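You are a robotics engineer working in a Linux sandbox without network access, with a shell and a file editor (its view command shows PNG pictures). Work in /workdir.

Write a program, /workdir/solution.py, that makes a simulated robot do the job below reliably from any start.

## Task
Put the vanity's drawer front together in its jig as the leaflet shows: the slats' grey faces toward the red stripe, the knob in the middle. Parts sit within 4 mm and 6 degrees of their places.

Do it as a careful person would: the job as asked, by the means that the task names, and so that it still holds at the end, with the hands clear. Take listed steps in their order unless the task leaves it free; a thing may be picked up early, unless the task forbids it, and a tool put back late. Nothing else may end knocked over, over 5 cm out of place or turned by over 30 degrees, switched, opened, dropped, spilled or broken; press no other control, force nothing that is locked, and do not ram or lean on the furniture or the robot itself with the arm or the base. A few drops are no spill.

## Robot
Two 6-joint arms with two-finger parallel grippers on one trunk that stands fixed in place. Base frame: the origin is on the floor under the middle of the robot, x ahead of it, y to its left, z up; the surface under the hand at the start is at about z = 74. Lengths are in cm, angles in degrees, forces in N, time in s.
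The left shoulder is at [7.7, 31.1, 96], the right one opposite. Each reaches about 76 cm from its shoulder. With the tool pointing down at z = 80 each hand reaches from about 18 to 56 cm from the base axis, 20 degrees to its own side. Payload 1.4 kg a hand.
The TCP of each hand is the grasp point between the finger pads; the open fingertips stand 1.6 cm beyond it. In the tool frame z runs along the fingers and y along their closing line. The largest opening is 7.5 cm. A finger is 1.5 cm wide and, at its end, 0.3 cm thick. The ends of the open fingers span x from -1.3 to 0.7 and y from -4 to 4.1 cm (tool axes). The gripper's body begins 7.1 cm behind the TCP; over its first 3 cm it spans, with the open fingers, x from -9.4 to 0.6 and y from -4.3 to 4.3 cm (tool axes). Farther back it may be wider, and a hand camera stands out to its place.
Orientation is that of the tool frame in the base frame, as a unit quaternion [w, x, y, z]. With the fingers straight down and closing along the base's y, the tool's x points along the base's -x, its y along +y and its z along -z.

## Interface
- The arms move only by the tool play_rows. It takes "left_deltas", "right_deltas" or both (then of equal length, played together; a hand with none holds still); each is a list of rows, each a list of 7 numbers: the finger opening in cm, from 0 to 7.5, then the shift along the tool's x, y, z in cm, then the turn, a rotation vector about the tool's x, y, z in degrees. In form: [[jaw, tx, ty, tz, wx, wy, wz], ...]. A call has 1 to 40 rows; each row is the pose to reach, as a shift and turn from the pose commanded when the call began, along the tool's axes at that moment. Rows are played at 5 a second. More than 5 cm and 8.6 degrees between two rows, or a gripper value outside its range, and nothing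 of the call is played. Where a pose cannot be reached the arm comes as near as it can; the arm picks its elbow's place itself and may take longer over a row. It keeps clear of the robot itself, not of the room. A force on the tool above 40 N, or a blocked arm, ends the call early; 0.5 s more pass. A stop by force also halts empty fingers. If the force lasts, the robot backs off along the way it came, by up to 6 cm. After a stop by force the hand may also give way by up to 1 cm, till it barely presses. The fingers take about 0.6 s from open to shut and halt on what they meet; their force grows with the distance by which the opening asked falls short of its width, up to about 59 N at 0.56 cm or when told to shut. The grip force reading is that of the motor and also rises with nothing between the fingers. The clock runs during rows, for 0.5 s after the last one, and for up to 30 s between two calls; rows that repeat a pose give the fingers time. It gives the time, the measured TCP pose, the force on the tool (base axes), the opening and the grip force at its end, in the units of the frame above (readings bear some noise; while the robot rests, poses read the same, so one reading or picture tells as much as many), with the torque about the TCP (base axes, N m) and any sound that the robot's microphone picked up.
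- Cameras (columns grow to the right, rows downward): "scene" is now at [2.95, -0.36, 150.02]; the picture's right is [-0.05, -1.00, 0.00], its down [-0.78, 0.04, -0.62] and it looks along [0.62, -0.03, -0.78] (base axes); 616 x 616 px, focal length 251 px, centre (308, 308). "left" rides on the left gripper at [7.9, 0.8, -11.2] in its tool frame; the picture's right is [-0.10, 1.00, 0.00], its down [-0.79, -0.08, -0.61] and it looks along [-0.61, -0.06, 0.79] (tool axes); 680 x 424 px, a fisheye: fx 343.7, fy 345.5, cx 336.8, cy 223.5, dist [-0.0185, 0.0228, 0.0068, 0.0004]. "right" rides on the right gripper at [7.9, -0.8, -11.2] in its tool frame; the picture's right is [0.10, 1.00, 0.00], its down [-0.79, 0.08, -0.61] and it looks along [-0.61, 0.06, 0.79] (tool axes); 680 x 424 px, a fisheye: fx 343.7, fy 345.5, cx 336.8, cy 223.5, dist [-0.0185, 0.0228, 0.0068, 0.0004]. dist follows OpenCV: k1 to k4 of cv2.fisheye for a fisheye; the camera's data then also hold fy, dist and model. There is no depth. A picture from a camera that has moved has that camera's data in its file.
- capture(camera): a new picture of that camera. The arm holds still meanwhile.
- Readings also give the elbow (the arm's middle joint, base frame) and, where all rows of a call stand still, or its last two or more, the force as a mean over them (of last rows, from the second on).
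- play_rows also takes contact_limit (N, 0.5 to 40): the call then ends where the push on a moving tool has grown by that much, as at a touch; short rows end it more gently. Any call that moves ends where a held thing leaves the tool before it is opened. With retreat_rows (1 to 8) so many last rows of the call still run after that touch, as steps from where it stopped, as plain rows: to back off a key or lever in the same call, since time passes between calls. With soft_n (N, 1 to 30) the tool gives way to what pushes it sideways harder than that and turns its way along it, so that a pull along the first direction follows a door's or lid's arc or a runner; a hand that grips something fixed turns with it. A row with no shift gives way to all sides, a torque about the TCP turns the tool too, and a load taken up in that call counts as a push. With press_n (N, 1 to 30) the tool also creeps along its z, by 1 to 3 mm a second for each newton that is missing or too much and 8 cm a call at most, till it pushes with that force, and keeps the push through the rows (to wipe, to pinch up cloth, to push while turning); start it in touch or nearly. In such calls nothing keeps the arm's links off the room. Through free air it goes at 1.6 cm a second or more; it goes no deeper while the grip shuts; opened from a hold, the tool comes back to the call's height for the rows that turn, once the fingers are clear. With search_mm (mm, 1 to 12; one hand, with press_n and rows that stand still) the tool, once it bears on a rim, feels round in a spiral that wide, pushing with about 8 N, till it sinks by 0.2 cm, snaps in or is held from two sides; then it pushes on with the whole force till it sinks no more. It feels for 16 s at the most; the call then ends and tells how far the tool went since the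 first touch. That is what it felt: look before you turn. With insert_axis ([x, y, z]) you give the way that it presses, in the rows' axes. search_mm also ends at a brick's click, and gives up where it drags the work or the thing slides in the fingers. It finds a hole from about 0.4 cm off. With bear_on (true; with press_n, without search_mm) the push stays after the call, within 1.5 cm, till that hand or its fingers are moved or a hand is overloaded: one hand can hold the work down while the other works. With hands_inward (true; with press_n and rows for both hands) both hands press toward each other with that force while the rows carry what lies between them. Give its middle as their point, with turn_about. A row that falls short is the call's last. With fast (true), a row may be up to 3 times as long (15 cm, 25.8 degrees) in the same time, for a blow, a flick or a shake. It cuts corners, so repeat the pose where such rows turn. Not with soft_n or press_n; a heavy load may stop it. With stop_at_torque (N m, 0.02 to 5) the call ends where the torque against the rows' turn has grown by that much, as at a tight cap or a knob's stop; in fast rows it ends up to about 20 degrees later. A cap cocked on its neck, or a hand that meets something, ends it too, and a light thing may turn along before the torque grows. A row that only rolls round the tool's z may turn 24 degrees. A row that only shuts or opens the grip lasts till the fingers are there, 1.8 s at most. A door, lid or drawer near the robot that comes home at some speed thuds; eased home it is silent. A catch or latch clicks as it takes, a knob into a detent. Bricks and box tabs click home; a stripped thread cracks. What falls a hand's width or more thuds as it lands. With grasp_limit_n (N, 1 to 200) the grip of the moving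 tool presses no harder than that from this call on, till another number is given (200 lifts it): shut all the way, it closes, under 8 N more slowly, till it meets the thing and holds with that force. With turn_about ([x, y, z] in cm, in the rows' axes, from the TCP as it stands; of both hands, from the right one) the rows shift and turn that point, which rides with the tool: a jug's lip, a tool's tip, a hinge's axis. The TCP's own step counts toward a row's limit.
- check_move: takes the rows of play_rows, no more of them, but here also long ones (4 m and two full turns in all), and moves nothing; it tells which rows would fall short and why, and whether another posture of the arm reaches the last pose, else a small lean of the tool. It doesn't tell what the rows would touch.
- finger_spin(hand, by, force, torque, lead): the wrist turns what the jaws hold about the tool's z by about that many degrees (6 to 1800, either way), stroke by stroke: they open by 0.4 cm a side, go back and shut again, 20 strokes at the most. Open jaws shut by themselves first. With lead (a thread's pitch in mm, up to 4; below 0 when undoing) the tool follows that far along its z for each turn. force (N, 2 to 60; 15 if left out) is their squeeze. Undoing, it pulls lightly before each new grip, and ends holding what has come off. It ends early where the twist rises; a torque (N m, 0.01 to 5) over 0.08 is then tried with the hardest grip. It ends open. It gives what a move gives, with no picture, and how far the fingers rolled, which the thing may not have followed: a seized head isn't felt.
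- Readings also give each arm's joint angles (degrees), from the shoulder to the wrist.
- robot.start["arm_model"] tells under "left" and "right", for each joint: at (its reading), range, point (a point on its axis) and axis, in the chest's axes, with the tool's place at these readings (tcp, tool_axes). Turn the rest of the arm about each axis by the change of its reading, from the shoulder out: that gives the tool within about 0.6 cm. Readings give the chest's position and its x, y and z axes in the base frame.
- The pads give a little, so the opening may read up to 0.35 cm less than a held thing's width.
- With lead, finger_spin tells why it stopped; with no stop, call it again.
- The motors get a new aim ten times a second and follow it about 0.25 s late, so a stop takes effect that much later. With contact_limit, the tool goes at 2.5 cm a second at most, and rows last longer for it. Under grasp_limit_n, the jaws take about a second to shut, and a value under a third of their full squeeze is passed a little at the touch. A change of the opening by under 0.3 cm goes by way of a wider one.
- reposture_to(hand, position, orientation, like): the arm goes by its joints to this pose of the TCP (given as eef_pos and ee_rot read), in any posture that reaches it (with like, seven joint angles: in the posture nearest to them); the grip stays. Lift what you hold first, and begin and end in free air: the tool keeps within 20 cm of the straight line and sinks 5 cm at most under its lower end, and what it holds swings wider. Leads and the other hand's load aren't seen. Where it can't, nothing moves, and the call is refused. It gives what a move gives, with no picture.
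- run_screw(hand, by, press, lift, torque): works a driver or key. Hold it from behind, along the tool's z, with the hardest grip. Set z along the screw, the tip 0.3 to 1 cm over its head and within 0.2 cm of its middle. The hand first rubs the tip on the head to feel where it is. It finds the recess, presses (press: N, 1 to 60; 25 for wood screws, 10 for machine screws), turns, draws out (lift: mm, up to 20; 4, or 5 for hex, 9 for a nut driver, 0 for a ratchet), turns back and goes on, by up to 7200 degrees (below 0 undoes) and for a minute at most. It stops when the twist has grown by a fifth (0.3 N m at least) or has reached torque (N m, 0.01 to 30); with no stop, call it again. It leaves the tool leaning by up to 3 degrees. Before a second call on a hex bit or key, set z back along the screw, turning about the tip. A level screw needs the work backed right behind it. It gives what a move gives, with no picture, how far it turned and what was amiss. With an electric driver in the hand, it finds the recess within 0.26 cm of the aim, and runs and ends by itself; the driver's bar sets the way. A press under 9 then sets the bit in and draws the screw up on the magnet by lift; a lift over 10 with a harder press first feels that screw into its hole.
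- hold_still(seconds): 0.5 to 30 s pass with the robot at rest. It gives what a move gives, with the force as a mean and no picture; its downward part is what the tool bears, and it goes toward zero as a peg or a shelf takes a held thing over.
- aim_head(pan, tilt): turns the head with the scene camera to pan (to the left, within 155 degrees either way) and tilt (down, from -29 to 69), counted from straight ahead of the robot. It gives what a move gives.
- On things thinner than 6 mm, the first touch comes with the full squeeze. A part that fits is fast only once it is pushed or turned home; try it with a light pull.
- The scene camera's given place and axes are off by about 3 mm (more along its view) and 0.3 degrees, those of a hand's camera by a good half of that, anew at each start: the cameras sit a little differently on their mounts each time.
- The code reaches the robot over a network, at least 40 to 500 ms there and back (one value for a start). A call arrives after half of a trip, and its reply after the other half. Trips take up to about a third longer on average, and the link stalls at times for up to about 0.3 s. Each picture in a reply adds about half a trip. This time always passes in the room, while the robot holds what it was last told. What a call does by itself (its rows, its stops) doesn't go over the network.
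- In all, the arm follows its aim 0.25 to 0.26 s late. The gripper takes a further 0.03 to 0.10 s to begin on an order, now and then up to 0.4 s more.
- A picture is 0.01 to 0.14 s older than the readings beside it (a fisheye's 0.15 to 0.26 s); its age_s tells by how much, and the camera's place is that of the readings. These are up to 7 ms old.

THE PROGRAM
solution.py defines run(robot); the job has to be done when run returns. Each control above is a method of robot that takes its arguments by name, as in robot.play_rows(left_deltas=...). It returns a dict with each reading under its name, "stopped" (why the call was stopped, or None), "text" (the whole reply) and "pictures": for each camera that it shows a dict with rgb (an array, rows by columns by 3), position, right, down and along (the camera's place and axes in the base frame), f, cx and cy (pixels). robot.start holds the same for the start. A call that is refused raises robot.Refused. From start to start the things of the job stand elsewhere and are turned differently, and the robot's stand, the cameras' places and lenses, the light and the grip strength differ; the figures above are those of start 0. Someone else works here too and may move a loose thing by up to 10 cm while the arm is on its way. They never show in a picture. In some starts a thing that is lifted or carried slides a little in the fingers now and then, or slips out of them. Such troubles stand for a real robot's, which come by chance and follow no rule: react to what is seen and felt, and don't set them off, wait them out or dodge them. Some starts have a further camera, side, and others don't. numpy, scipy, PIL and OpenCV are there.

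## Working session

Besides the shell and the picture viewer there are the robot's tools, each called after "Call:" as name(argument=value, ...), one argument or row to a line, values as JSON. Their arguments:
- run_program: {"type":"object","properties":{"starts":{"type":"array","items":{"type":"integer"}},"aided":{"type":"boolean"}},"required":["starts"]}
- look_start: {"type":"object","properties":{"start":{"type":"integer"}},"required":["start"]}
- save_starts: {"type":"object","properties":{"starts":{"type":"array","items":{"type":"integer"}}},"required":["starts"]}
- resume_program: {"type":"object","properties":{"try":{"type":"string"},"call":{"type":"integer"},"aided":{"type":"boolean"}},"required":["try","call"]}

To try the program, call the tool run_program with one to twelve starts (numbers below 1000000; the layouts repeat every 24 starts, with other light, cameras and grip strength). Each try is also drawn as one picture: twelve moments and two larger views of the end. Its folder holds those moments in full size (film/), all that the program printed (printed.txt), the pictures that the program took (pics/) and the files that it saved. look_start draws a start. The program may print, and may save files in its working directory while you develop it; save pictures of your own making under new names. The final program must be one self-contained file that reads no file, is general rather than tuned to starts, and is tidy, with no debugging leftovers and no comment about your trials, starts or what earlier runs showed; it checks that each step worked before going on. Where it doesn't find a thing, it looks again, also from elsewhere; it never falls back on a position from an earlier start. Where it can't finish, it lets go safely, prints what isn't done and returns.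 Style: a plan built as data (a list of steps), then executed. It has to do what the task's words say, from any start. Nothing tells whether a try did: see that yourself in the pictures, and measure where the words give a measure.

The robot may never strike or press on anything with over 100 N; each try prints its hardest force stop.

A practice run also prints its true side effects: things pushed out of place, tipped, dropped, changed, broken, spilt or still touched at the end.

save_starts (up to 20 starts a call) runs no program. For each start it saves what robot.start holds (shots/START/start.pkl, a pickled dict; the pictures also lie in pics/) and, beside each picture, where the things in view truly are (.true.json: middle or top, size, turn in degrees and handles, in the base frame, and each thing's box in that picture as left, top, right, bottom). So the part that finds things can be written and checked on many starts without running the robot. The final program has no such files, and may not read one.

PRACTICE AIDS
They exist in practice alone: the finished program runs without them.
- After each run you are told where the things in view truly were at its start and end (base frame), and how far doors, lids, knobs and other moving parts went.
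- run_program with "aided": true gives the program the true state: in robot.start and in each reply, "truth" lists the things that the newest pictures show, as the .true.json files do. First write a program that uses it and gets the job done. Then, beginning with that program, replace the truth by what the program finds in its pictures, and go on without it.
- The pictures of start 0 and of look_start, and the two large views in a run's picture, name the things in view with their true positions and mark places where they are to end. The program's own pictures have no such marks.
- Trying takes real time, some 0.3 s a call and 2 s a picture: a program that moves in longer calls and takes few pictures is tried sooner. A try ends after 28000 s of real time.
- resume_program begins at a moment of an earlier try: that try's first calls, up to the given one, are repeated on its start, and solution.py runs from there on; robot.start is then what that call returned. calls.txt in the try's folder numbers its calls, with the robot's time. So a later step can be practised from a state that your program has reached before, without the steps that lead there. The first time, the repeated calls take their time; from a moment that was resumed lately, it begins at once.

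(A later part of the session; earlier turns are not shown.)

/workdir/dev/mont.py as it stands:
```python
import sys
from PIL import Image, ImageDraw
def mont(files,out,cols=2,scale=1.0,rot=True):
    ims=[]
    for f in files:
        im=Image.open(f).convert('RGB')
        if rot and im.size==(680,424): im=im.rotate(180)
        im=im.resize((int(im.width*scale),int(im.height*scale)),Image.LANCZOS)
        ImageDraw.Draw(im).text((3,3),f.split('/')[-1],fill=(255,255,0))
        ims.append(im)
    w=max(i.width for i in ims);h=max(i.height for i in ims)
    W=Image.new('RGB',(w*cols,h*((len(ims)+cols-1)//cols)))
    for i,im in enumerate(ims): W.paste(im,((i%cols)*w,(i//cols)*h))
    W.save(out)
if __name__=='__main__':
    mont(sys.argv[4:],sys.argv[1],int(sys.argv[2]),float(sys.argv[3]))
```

View /workdir/runs/051_start201/film.png

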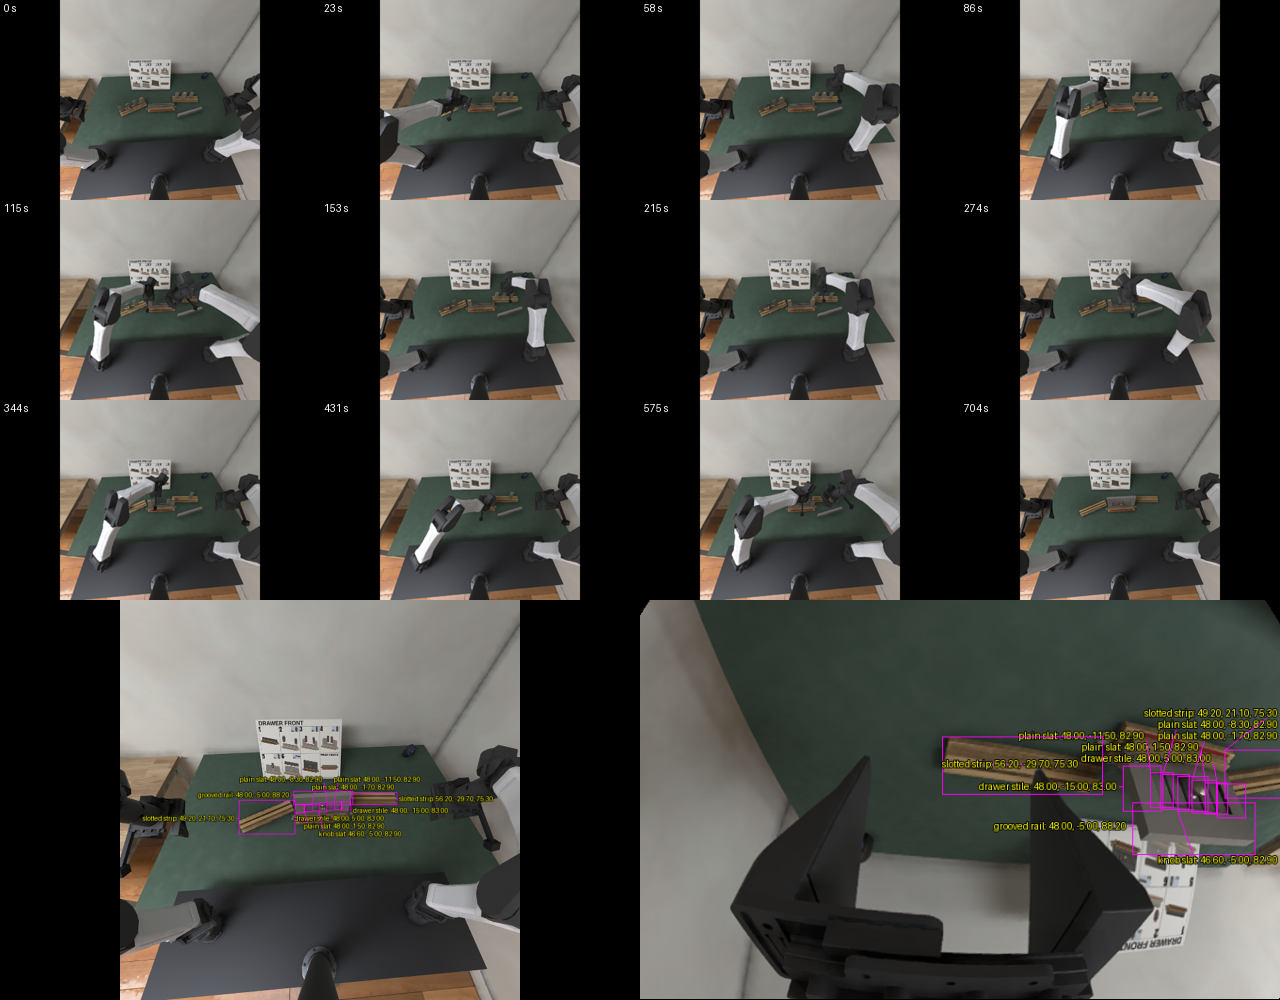

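```bash
cd /workdir; cat > dev/endcrops.py <<'E'
import sys,glob,json,numpy as np
from PIL import Image, ImageDraw
runs=sys.argv[2:]
tiles=[]
for r in runs:
    fs=sorted(glob.glob(r+'/pics/*.png'))
    sc=[f for f in fs if 'scene' in f]
    print(r, [f.split('/')[-1] for f in fs[-4:]], sc[-1].split('/')[-1])
E
python3 dev/endcrops.py x runs/051_start2*; cat runs/051_start200/pics/000_scene.json; grep -n "def check\|def verify\|def inspect" -A28 solution.py | sed -n 1,110p
```

```text
runs/051_start200 ['249_right.png', '251_left.png', '252_right.png', '260_right.png'] 004_scene.png
runs/051_start201 ['261_right.png', '263_left.png', '264_right.png', '272_right.png'] 002_scene.png
runs/051_start202 ['250_right.png', '252_left.png', '253_right.png', '261_right.png'] 002_scene.png
runs/051_start203 ['248_right.png', '250_left.png', '251_right.png', '259_right.png'] 002_scene.png
runs/051_start204 ['254_right.png', '256_left.png', '257_right.png', '265_right.png'] 002_scene.png
runs/051_start205 ['250_right.png', '252_left.png', '253_right.png', '260_right.png'] 002_scene.png
runs/051_start206 ['247_right.png', '249_left.png', '250_right.png', '258_right.png'] 002_scene.png
runs/051_start207 ['247_right.png', '249_left.png', '250_right.png', '258_right.png'] 002_scene.png
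runs/051_start208 ['253_right.png', '255_left.png', '256_right.png', '264_right.png'] 002_scene.png
runs/051_start209 ['256_right.png', '261_left.png', '262_right.png', '270_right.png'] 002_scene.png
runs/051_start210 ['248_right.png', '253_left.png', '254_right.png', '262_right.png'] 002_scene.png
runs/051_start211 ['249_right.png', '252_left.png', '253_right.png', '260_right.png'] 004_scene.png
{"position": [2.18, -1.46, 149.24], "right": [-0.2095, -0.9778, 0.0], "down": [-0.8257, 0.1769, -0.5356], "along": [0.5237, -0.1122, -0.8445], "f": 249.0, "cx": 308.0, "cy": 308.0, "age_s": 0.023}1190:    def inspect(self, arm, thing, vantage):
1191-        """Looks at a thing on the table from the front, following it if it has been moved; returns the view or None."""
1192-        self.rest(self.other(arm))
1193-        for y in (0, -2, 2):
1194-            before = thing.local
1195-            front = before if before[0, 0] > 0 else before @ ABOUT_FACE
1196-            self.rise(arm, arm.within_reach(front @ shifted(vantage, (0, y, 0)), -front[:3, 0]), settle=True)
1197-            view = self.view(arm.side)
1198-            best_fit([view], self.things(), thing, [(before, ON_TABLE / 2, NARROW, 2), (before, ON_TABLE, WIDE, 0),
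1199-                                                    (search_near(view, thing), ON_TABLE, WIDE, 0)])
1200-            if self.look([arm], thing, {thing: ON_TABLE / 2}, [view])[thing] < SEEN:
1201-                thing.local = before
1202-            elif np.linalg.norm((thing.local - before)[:3, 3]) < 4:
1203-                return view
1204-        return None
1205-
1206:    def inspect_strip(self, arm):
1207-        """Lists the parts in the strip on this arm's side."""
1208-        strip = self.strips[arm.side]
1209-        view = self.inspect(arm, strip, tool_pose((-7, 0, 19), 0, 28))
1210-        if not view:
1211-            raise Trouble(f"the {arm.side} strip was not found where it had been")
1212-        parts = search_strip(view, strip)
1213-        self.loose = [part for part in self.loose if part.parent is not strip] + parts
1214-        support = self.look([arm], strip, {strip: ON_TABLE / 2, **dict.fromkeys(parts, IN_SLOT)}, [view])
1215-        self.loose = [part for part in self.loose if part not in parts or support[part] > 0.5]
1216-        return [part for part in parts if part in self.loose]
1217-
1218-    def look_down(self, arm, spot, heading):
1219-        """A view of a spot on the table that stays true when the hand moves on."""
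1220-        front, arm.opening = pose((np.clip(spot[0], *LOOK_X), spot[1], TABLE_Z), (0, 0, heading)), FULLY_OPEN
1221-        self.rest(self.other(arm))
1222-        self.rise(arm, arm.within_reach(front @ tool_pose((-6, 0, 19), 0, 5), -front[:3, 0]), settle=True)
1223-        view = self.view(arm.side)
1224-        self.look([arm], self.jig, views=[view])
1225-        view.camera, view.blinds = view.camera.fixed(), [blind.fixed() for blind in view.blinds]
1226-        return view
1227-
1228-    def fit_fallen(self, views, part, places):
1229-        """Tells if the views bear out a part near one of these places: lying flat, unless something props it up."""
1230-        things, skin = self.things() + [part], part.shape.skin(300)[0]
1231-        best_fit(views, things, part, [(place, ANYHOW, WIDE, 0) for place in places])
1232-        guesses = [(*flat, WIDE, 5) for place in [part.local, *places] for flat in laid_flat(part.shape, place)]
1233-        on_knob = part.name == "knob slat" and apply(part.world, skin)[:, 2].min() < TABLE_Z + 0.6
1234-        if on_knob or min(thing.clearance(apply(part.world, skin)) for thing in self.things()) < 0.5:
--
1606:    def check(self, step):
1607-        """Makes sure that all that is in the jig sits where it belongs."""
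1608-        arm = self.arms[step.hand]
1609-        offset = self.measure(arm, step)
1610-        for _ in range(2):
1611-            if step.part == "slat" and -offset[1] * np.sign(step.y) > 0.13:
1612-                self.nudge(arm, step)
1613-                offset = self.measure(arm, step)
1614-        if np.linalg.norm(offset[:3]) > 0.38 or np.linalg.norm(offset[3:]) > 5:
1615-            raise Trouble(f"the {step.part} sits {np.linalg.norm(offset[:3]):.1f} cm off its place")
1616-        self.placed[step].local = place_of(step)
1617-
1618-    def back_off(self, arm):
1619-        """After a trouble: the hand notes if it has lost its part, lets go of what it should not hold, and rises."""
1620-        if arm.held:
1621-            arm.grip(0)
1622-            if arm.read("width") < 0.6 * arm.hold.width:
1623-                self.fell_at, arm.held = arm.held.world[:3, 3], None
1624-        elif arm.opening < 1:
1625-            arm.grip(arm.read("width") + 1.5)
1626-        for lifted in self.over_all(arm, arm.aimed()):
1627-            arm.ease(lifted, speed=0.8)
1628-
1629-    def put_back(self, arm):
1630-        """Sets the held part down where it was taken from, or else in front of the jig."""
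1631-        if self.origin is None:
1632-            hand = self.jig.world @ tool_pose((-13, 0, 0), -arm.sign * GRIPS[arm.held.name].heading, 24)
1633-            hand = shifted(hand, (TABLE_Z - arm.lowest(hand)) * UP)
1634-        else:
```

```bash
cd /workdir; python3 dev/mont.py v/r2083.png 3 0.7 runs/050_start2083/pics/000_scene.png runs/050_start2083/pics/243_scene.png runs/050_start2083/pics/237_right.png runs/050_start2083/pics/240_right.png runs/050_start2083/pics/245_right.png runs/050_start2083/pics/249_right.png; ls v/r2083.png
```

```text
v/r2083.png
```

```bash
cd /workdir; python3 - <<'E'
from PIL import Image, ImageDraw
import glob
tiles=[]
for s in range(200,212):
    f=sorted(glob.glob(f'runs/051_start{s}/pics/*.png'))[-1]
    im=Image.open(f).convert('RGB').rotate(180)
    im=im.crop((140,60,540,360))
    ImageDraw.Draw(im).text((4,4),str(s),fill=(255,255,0))
    tiles.append(im)
W,H=tiles[0].size
m=Image.new('RGB',(4*W,3*H))
for i,t in enumerate(tiles): m.paste(t,((i%4)*W,(i//4)*H))
m.save('v/ends051.png')
E
```

```text
(no output)
```

View /workdir/v/ends051.png

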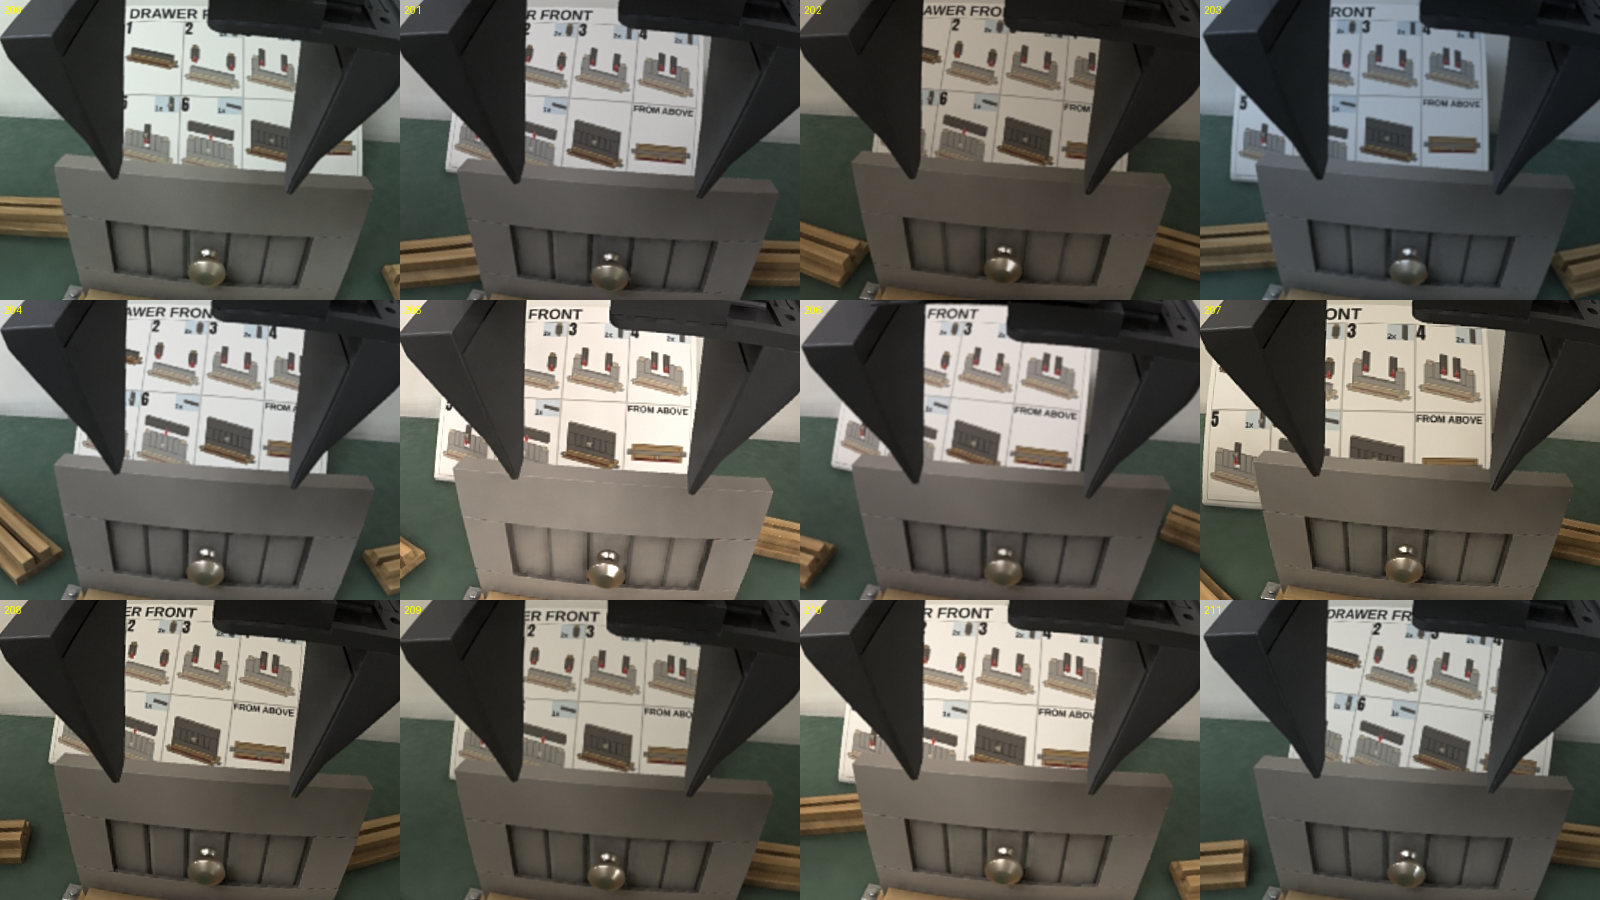

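View /workdir/v/r2083.png

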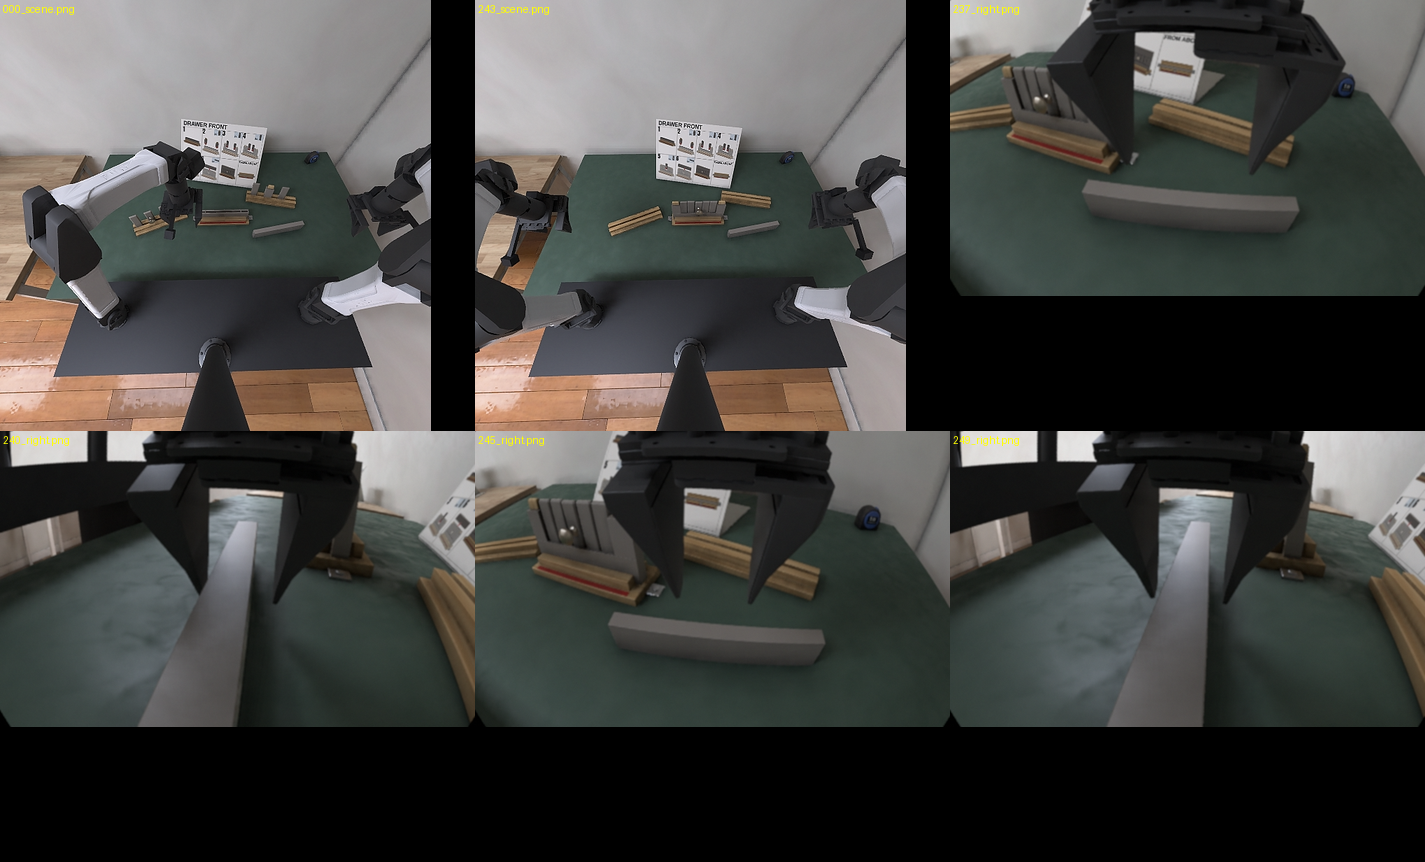

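```bash
cd /workdir; sed -n 1,420p solution.py
```

```text
"""Puts the vanity's drawer front together in its jig.

PLAN, at the end of this file, lists the parts in the leaflet's order, and run() carries it out.

Things are found by fitting their shapes to the edges and colours in the pictures. The same fits tell each arm how
far its hand truly is from where its joints read. One hand picks a part and feels it into its groove while the
cameras of both hands measure it against the jig; then a look from the front checks all that the jig holds.
A step that goes wrong raises Trouble and is taken up again from where it stands: a part that has moved or fallen
is sought anew, and passed from hand to hand if it cannot be picked up as it has to go in.
"""

import copy
import functools
import itertools
from collections import namedtuple

import cv2
import numpy as np
from scipy.linalg import block_diag
from scipy.spatial import ConvexHull
from scipy.spatial.transform import Rotation

# ---------------------------------------------------------------- poses
# A pose is a 4 x 4 matrix. Lengths are in cm and angles in degrees. A twist is
# a shift and a rotation vector, both along the axes of the pose that it moves.

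UP = np.array([0, 0, 1.0])


def rot(vector):
    return cv2.Rodrigues(np.radians(np.asarray(vector, float)))[0]


def rotvec(matrix):
    return Rotation.from_matrix(matrix[:3, :3]).as_rotvec(degrees=True)


def pose(shift=(0, 0, 0), turn=(0, 0, 0)):
    out = np.eye(4)
    out[:3, :3], out[:3, 3] = rot(turn), shift
    return out


def inv(a):
    out = np.eye(4)
    out[:3, :3], out[:3, 3] = a[:3, :3].T, -a[:3, :3].T @ a[:3, 3]
    return out


def twist(a):
    return np.r_[a[:3, 3], rotvec(a)]


def untwist(numbers):
    return pose(numbers[:3], numbers[3:])


def shifted(place, by):
    return pose(by) @ place


def apply(a, points):
    return np.asarray(points, float) @ a[:3, :3].T + a[:3, 3]


def apply_each(poses, points):
    return points @ poses[:, :3, :3].transpose(0, 2, 1) + poses[:, None, :3, 3]


def unit(v):
    return v / np.maximum(np.linalg.norm(v, axis=-1, keepdims=True), 1e-9)


def angle_about(axis, a, b):
    """The turn about an axis that takes the direction a toward b."""
    return np.degrees(np.arctan2(np.cross(a, b) @ axis, (a * b).sum(-1) - (a @ axis) * (b @ axis)))


def corner(a, b, opposite):
    """The angle between the sides a and b of a triangle, or NaN if there is no such triangle."""
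    with np.errstate(invalid="ignore"):
        return np.degrees(np.arccos((a ** 2 + b ** 2 - opposite ** 2) / (2 * a * b)))


def tool_pose(point, heading=0.0, pitch=0.0):
    """Fingers down, the camera facing along heading, then leant forward by pitch."""
    return pose(point, (0, 0, heading)) @ pose(turn=(0, 180 - pitch, 0))


# ---------------------------------------------------------------- shapes
# Every thing has x across it (its front is at -x), y along it and z up.

TABLE, WOOD, RED, GREY, SHADED, DARK, BACKDROP, METAL, HAND = range(9)


class Shape:
    """Convex pieces, with their edges cut into short segments."""

    def __init__(self, pieces, step=1.3):
        self.corners = [np.asarray(points, float) for points, _ in pieces]
        planes, paints, ends, normals, self.first = [], [], [], [], []
        for points, (_, paint) in zip(self.corners, pieces):
            hull = ConvexHull(points).equations
            faces = hull[np.unique(hull.round(5) + 0.0, axis=0, return_index=True)[1]]
            self.first.append(len(planes))
            planes += list(faces)
            paints += [paint(face[:3]) if callable(paint) else paint for face in faces]
            on_face = np.abs(points @ faces[:, :3].T + faces[:, 3]) < 1e-4
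            for i, j in itertools.combinations(range(len(points)), 2):
                shared = np.flatnonzero(on_face[i] & on_face[j])
                length = np.linalg.norm(points[i] - points[j])
                if len(shared) == 2 and length > 0.38 and paints[-1] < METAL:
                    cuts = np.linspace(points[i], points[j], max(round(length / step), 3 if length > 2.5 else 1) + 1)
                    ends += list(zip(cuts[:-1], cuts[1:]))
                    normals += [faces[shared, :3]] * (len(cuts) - 1)
        self.planes, self.paints = np.array(planes), np.array(paints)
        self.ends, self.normals = np.reshape(ends, (-1, 2, 3)), np.reshape(normals, (-1, 2, 3))
        self.points = np.vstack(self.corners)
        self.low, self.high = self.points.min(0), self.points.max(0)

    def cast(self, origin, rays):
        """How far each ray runs before it meets the shape, and the face that it meets."""
        reach, face = np.full(len(rays), np.inf), np.zeros(len(rays), int)
        with np.errstate(divide="ignore", invalid="ignore"):
            slabs = (np.array([self.low, self.high])[:, None] - origin) / rays
            near = np.flatnonzero(slabs.min(0).max(1) <= slabs.max(0).min(1))
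            slope = rays[near] @ self.planes[:, :3].T
            run = -(self.planes[:, :3] @ origin + self.planes[:, 3]) / slope
        entering, leaving = np.where(slope < 0, run, -np.inf), np.where(slope >= 0, run, np.inf)
        for a, b in zip(self.first, self.first[1:] + [len(self.planes)]):
            enter = entering[:, a:b].max(1)
            hit = (enter < leaving[:, a:b].min(1)) & (enter > 0) & (enter < reach[near])
            reach[near[hit]] = enter[hit]
            face[near[hit]] = a + entering[hit, a:b].argmax(1)
        return reach, face

    def clearance(self, points):
        """About how far each point is from the shape; below 0 inside it."""
        return np.maximum.reduceat(points @ self.planes[:, :3].T + self.planes[:, 3], self.first, axis=1).min(1)

    def skin(self, count):
        """Up to so many points strewn evenly over the surface, and the face of each."""
        dice = np.random.default_rng(0)
        triangles = np.vstack([points[ConvexHull(points).simplices] for points in self.corners])
        areas = np.linalg.norm(np.cross(triangles[:, 1] - triangles[:, 0], triangles[:, 2] - triangles[:, 0]), axis=1)
        chosen = np.searchsorted(np.cumsum(areas), (np.arange(count) + 0.5) / count * areas.sum())
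        points = np.einsum("nk,nkd->nd", dice.dirichlet((1, 1, 1), count), triangles[chosen])
        points = points[self.clearance(points) > -1e-4]
        return points, np.abs(points @ self.planes[:, :3].T + self.planes[:, 3]).argmin(1)


def box(xs, ys, zs):
    return np.array(list(itertools.product(xs, ys, zs)), float)


def bevelled(thickness, width, height, bevel):
    half = np.array([thickness, width, height]) / 2
    return np.vstack([box(*[(-h, h) for h in half - bevel * (1 - axis)]) for axis in np.eye(3)])


def rings(*sections):
    """Points of a round piece about the x axis; each section is (x, radius)."""
    angles = np.arange(10) * np.pi / 5
    return np.array([(x, radius * np.cos(a), radius * np.sin(a)) for x, radius in sections for a in angles])


HEIGHT, SLAT_WIDTH, RAIL_HEIGHT = 9.8, 3.2, 4.5
STRIP_FLOOR, RAIL_TOP, GROOVE_FLOOR = 1.2, 5.93, 4.03


def one_face(direction, paint, others):
    """Paints the side of a piece that faces this way otherwise than the rest."""
    return lambda normal: paint if normal @ direction > 0.5 else others


def jig_pieces():
    """The jig with the bottom rail in it: base, stripe, groove floor, cleats, walls, ends, webs and tabs."""
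    base, top = 1.43, RAIL_TOP
    pieces = [(box((-4, 4.05), (-12.5, 12.5), (0, base)), WOOD),
              (box((-3.78, -2.93), (-11, 11), (base, base + 0.02)), RED),
              (box((-0.42, 0.42), (-11.46, 11.46), (base, GROOVE_FLOOR)), DARK)]
    for s in (-1, 1):
        pieces += [(box((s * 1.04, s * 2.87), (-11, 11), (base, 3.19)), WOOD),
                   (box((s * 0.42, s * 1.02), (-11.9, 11.9), (base, top)), one_face((-s, 0, 0), DARK, GREY)),
                   (box((-0.42, 0.42), (s * 11.46, s * 11.9), (base, top)), one_face((0, -s, 0), DARK, GREY)),
                   (box((-0.42, 0.42), (s * 8.12, s * 8.57), (base, top)), one_face((0, 0, 1), GREY, DARK)),
                   (box((-1.2, 1.2), (s * 12.5, s * 15), (0, 0.3)), METAL)]
    return pieces


@functools.lru_cache(None)
def hand_shape(opening):
    """The gripper's body, its camera and its fingers, all with some margin, in the tool's axes."""
    pieces = [box((-9.4, 1.2), (-5.5, 5.5), (-19, -6.8)), box((6, 11), (-2.8, 2.8), (-14.7, -9.6))]
    sections = [(1.6, -0.7, 0.9, 0.35), (-1.75, -3.9, 1.05, 0.8), (-3.5, -5.7, 1.1, 1.5), (-7.3, -5.7, 1.2, 2.7)]
    for side in (-1, 1):
        slices = [box((near, far), side * (opening / 2 + np.array([-0.08, thick])), (z,))
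                  for z, near, far, thick in sections]
        pieces += [np.vstack(pair) for pair in zip(slices, slices[1:])]
    return Shape([(points, HAND) for points in pieces])


@functools.lru_cache(None)
def hand_points(opening):
    return np.vstack([hand_shape(opening).points, hand_shape(opening).skin(1500)[0]])


def board(front):
    return bevelled(0.8, SLAT_WIDTH, HEIGHT, 0.16), one_face((1, 0, 0), WOOD, front)


SHAPES = {
    "jig": Shape(jig_pieces()),
    "strip": Shape([(box((-3.5, 3.5), (-12.5, 12.5), (0, STRIP_FLOOR)), WOOD)]
                   + [(box((s * 0.45, s * 2.0), (-12.5, 12.5), (STRIP_FLOOR, 2.6)), WOOD) for s in (-1, 1)]),
    "slat": Shape([board(GREY)]),
    "knob slat": Shape([board(SHADED), (rings((-0.4, 1.0), (-1.9, 0.7)), METAL),
                        (rings((-1.8, 0.9), (-2.1, 1.55), (-2.6, 1.6), (-3.25, 0.8)), METAL)]),
    "stile": Shape([(box((-1, 1), (-1.9, 1.9), (-3, 3)), GREY), (bevelled(0.84, 2.86, HEIGHT, 0.16), WOOD)]),
    "top rail": Shape([(box((-1, 1), (-11.9, 11.9), (-RAIL_HEIGHT / 2, RAIL_HEIGHT / 2)), GREY),
                       (box((-0.42, 0.42), (-11.46, 11.46), (-RAIL_HEIGHT / 2 - 0.02, -RAIL_HEIGHT / 2)), DARK)]),
}


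# ---------------------------------------------------------------- pictures

TABLE_Y, TABLE_Z = 62.0, 74.0  # how far to either side things are sought, and the height of the table
# log(R/G), log(B/G) of each material and their spread, with the table's green as the reference
TINTS = {TABLE: (-0.19, -0.13, 0.05), WOOD: (0.22, -0.42, 0.085), RED: (0.85, -0.25, 0.2), GREY: (0.04, -0.07, 0.05)}


class Thing:
    """A pose relative to a parent, with a shape if it can be seen."""

    def __init__(self, shape=None, local=np.eye(4), parent=None, name=""):
        self.shape, self.local, self.parent, self.name = shape, local.copy(), parent, name
        self.covariance = None

    @property
    def world(self):
        return self.local if self.parent is None else self.parent.world @ self.local

    def lineage(self):
        return [self] + (self.parent.lineage() if self.parent else [])

    def clearance(self, points):
        return self.shape.clearance(apply(inv(self.world), points)).min()

    def fixed(self):
        """A copy that stays where this thing is now."""
        return Thing(self.shape, self.world)

    def attach(self, parent):
        self.local, self.parent = self.world if parent is None else inv(parent.world) @ self.world, parent


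def camera_pose(picture):
    out = pose(picture["position"])
    axes = np.array([picture["right"], picture["down"], picture["along"]], float).T
    out[:3, :3] = Rotation.from_matrix(axes).as_matrix()
    return out


def commonest(tints):
    return tints[(np.abs(tints - tints[:, None]).max(2) < 0.06).sum(1).argmax()]


def table_colour(tint, level, usual):
    """The table's tint and log brightness in a picture: those of the pixels that have about its usual tint."""
    table = (np.abs(tint - usual).max(2) < 0.1) & (level > 3.4)
    return (np.median(tint[table], axis=0), np.median(level[table])) if table.sum() > 2000 else (usual, 4.3)


class View:
    """A picture, its lens, and for each pixel how likely each material is."""

    def __init__(self, picture, camera=None, blinds=(), table_tint=None):
        self.camera, self.blinds = camera or Thing(local=camera_pose(picture)), list(blinds)
        self.focal = np.array([picture["f"], picture.get("fy", picture["f"])])
        self.centre = np.array([picture["cx"], picture["cy"]]) - 0.5
        self.dist = picture.get("dist")
        self.rgb = np.asarray(picture["rgb"], np.float32)
        self.size = np.array(self.rgb.shape[1::-1])
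        logs = np.log(cv2.GaussianBlur(self.rgb, (0, 0), 0.7) + 4)
        tint = logs[..., [0, 2]] - logs[..., [1]]
        if table_tint is None:
            pixels = self.pixels(box(np.arange(25, 60, 1.5), np.arange(-50, 50, 1.5), [TABLE_Z]))
            table_tint = commonest(sample(tint, pixels[None, self.inside(pixels)])[0])
        self.table_tint, table_level = table_colour(tint, logs[..., 1], table_tint)
        tint -= np.float32(self.table_tint - TINTS[TABLE][:2])
        self.level = logs[..., 1] - table_level
        odds = np.zeros(self.rgb.shape[:2] + (METAL,), np.float32)
        for paint, (red, blue, spread) in TINTS.items():
            odds[..., paint] = (1 + ((tint - np.float32([red, blue])) ** 2).sum(2) / spread ** 2 / 4) ** -3
        odds /= odds.sum(2, keepdims=True) + 1e-4
        white = np.clip((self.level - 0.7) / 0.25, 0, 0.75)
        odds[..., BACKDROP] = np.maximum(odds[..., TABLE], odds[..., GREY] * white)
        odds[..., GREY] *= 1 - white
        odds[..., SHADED] = np.maximum(odds[..., GREY], np.clip((-0.4 - self.level) / 0.4, 0, 1))
        odds[..., GREY] *= np.clip((self.level + 0.35) / 0.3, 0.1, 1)
        odds[..., DARK] = np.clip((0.35 - self.level) / 0.4, 0.05, 1)
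        self.odds, self.earlier_odds = odds, 0 * odds

    def bend(self, angle):
        return angle * (1 + sum(k * angle ** (2 * i + 2) for i, k in enumerate(self.dist)))

    def pixels(self, points):
        """Where points of the base frame show in the picture."""
        local = apply(inv(self.camera.world), points)
        if self.dist is None:
            return local[..., :2] / np.maximum(local[..., 2:], 0.1) * self.focal + self.centre
        off_axis = np.linalg.norm(local[..., :2], axis=-1, keepdims=True) + 1e-9
        angle = np.minimum(np.arctan2(off_axis, local[..., 2:]), 1.5)
        return local[..., :2] / off_axis * self.bend(angle) * self.focal + self.centre

    def rays(self, pixels):
        flat = (np.asarray(pixels, float) - self.centre) / self.focal
        local = np.c_[flat, np.ones(len(flat))]
        if self.dist is not None:
            radius = np.linalg.norm(flat, axis=1) + 1e-9
            angle = np.interp(radius, self.bend(np.linspace(0, 1.5, 300)), np.linspace(0, 1.5, 300))
            local = np.c_[flat * (np.sin(angle) / radius)[:, None], np.cos(angle)]
        return unit(local) @ self.camera.world[:3, :3].T

    def inside(self, pixels, margin=3):
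        return ((pixels > margin) & (pixels < self.size - 1 - margin)).all(-1)

    def cast(self, pixels, things):
        """What the model puts at these pixels: distance, material, normal and index of the thing."""
        origin, rays = self.camera.world[:3, 3], self.rays(pixels)
        reach = np.where(rays[:, 2] < -0.01, (TABLE_Z - origin[2]) / np.minimum(rays[:, 2], -0.01), 1e4) + 1.0
        paint, normal, owner = np.full(len(rays), BACKDROP), np.tile(UP, (len(rays), 1)), np.full(len(rays), -1)
        for index, thing in enumerate(list(things) + self.blinds):
            at = thing.world
            run, face = thing.shape.cast(apply(inv(at), origin), rays @ at[:3, :3])
            hit = run < reach
            reach[hit], paint[hit], owner[hit] = run[hit], thing.shape.paints[face[hit]], index
            normal[hit] = thing.shape.planes[face[hit], :3] @ at[:3, :3].T
        return reach, paint, normal, owner


def sample(image, pixels):
    flat = pixels.reshape(len(pixels), -1, 2).astype(np.float32)
    layers = [cv2.remap(np.ascontiguousarray(image[..., i:i + 4]), flat, None, cv2.INTER_LINEAR,
                        borderMode=cv2.BORDER_REPLICATE).reshape(*pixels.shape[:-1], -1)
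              for i in range(0, image.shape[2], 4)]
    return np.concatenate(layers, axis=-1)


# ---------------------------------------------------------------- fitting shapes to pictures

NARROW, WIDE = (9, 4, 3), (24, 10, 4)  # how many pixels away edges are sought, round by round


class Edges:
    """The edge segments that a view should show, and the steps in colour found near each."""

    PEAKS = 4

    def __init__(self, view, things, fitted, radius):
        self.view, origin = view, view.camera.world[:3, 3]
        ends, owner, source = [], [], []
        for index, thing in enumerate(things):
            if thing in fitted:
                shape = thing.shape
                facing = np.einsum("nkd,nd->nk", shape.normals, apply(inv(thing.world), origin) - shape.ends[:, 0]) > 0
                sharp = np.einsum("nd,nd->n", shape.normals[:, 0], shape.normals[:, 1]) < 0.5
                shown = np.flatnonzero((facing.sum(1) == 1) | (facing.all(1) & sharp))
                ends.append(apply(thing.world, shape.ends[shown]))
                owner += [index] * len(shown)
                source += list(shown)
        ends, owner, source = np.vstack(ends), np.array(owner, int), np.array(source, int)
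        tips, points = view.pixels(ends), ends.mean(1)
        middle, span = view.pixels(points), tips[:, 1] - tips[:, 0]
        normal = unit(span[:, ::-1] * (1, -1))
        keep = view.inside(middle, 5) & (np.linalg.norm(span, axis=1) > 1.2)
        points, owner, source, middle, span, normal = (a[keep] for a in (points, owner, source, middle, span, normal))

        offsets = (-4, -1, 1, 4)
        reach, paint, facet, _ = (a.reshape(len(offsets), len(points), *a.shape[1:]) for a in view.cast(
            np.vstack([middle + k * normal for k in offsets]), things))
        own = np.linalg.norm(points - origin, axis=1)
        slack = 0.25 + 4 * own / view.focal[0]
        keep = (reach[1:3].max(0) > own - 0.5 * slack) & (np.abs(reach[1:3] - own).min(0) < 1.5 * slack)
        keep &= (reach[1:3].min(0) > own - 3 * slack) & (paint.max(0) < METAL)
        same = (paint[1] == paint[2]) | np.isin(paint[1:3], (GREY, SHADED)).all(0)
        apart = np.abs(reach[1] - reach[2]) > 2 * slack
        keep &= ~same | apart | ((facet[1] * facet[2]).sum(1) < 0.75)
        self.points, self.owner, self.source = points[keep], owner[keep], source[keep]
        self.middle, self.normal, self.paint = middle[keep], normal[keep], paint[1:3, keep]
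        self.trust = np.where(same[keep], 0.15, np.where((self.paint == DARK).any(0), 0.4, 1.0))
        self.trust *= np.minimum(1, np.linalg.norm(span[keep], axis=1) / 8)
        self.shift, self.strength = np.zeros((2, len(self.points), self.PEAKS))
        if len(self.points):
            self._search(span[keep], radius)

    def _search(self, span, radius):
        steps = np.arange(-radius - 3, radius + 3.1, 0.5)
        grid = (self.middle[:, None, None] + steps[None, :, None, None] * self.normal[:, None, None]
                + np.linspace(-0.4, 0.4, 6)[None, None, :, None] * span[:, None, None])
        colour, odds = sample(self.view.rgb, grid).mean(2), sample(self.view.odds, grid).mean(2)
        rows = np.arange(len(grid))
        change = colour[:, 8:-4] - colour[:, 4:-8]
        light = change.mean(2)
        step = np.sqrt(light ** 2 + 3 * ((change - light[..., None]) ** 2).sum(2)) / (colour[:, 6:-6].mean(2) + 30)
        match = 1.0
        for side, (near, far) in enumerate(((slice(2, -10), slice(-12)), (slice(10, -2), slice(12, None)))):
            paint, other = self.paint[side], self.paint[1 - side]
            there = np.maximum(odds[rows, near, paint], odds[rows, far, paint])
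            backdrop = 0.35 - 0.15 * odds[rows, far, other]
            match = match * np.maximum(0.04 + there, np.where(paint == BACKDROP, 1, 0)[:, None] * backdrop)
        left, here, right = step[:, :-2], step[:, 1:-1], step[:, 2:]
        score = np.where((here >= left) & (here > right), (match * step ** 2 / (step ** 2 + 0.09 ** 2))[:, 1:-1], 0)
        exact = steps[7:-7] + 0.25 * (left - right) / np.minimum(left - 2 * here + right, -1e-9)
        best = np.argsort(-score, axis=1)[:, :self.PEAKS]
        self.strength = np.take_along_axis(score, best, 1)
        self.shift = np.where(self.strength > 0, np.take_along_axis(exact, best, 1), 0)

    def slopes(self, things, free):
        """Pixels that each segment moves across itself for each component of each free twist."""
```

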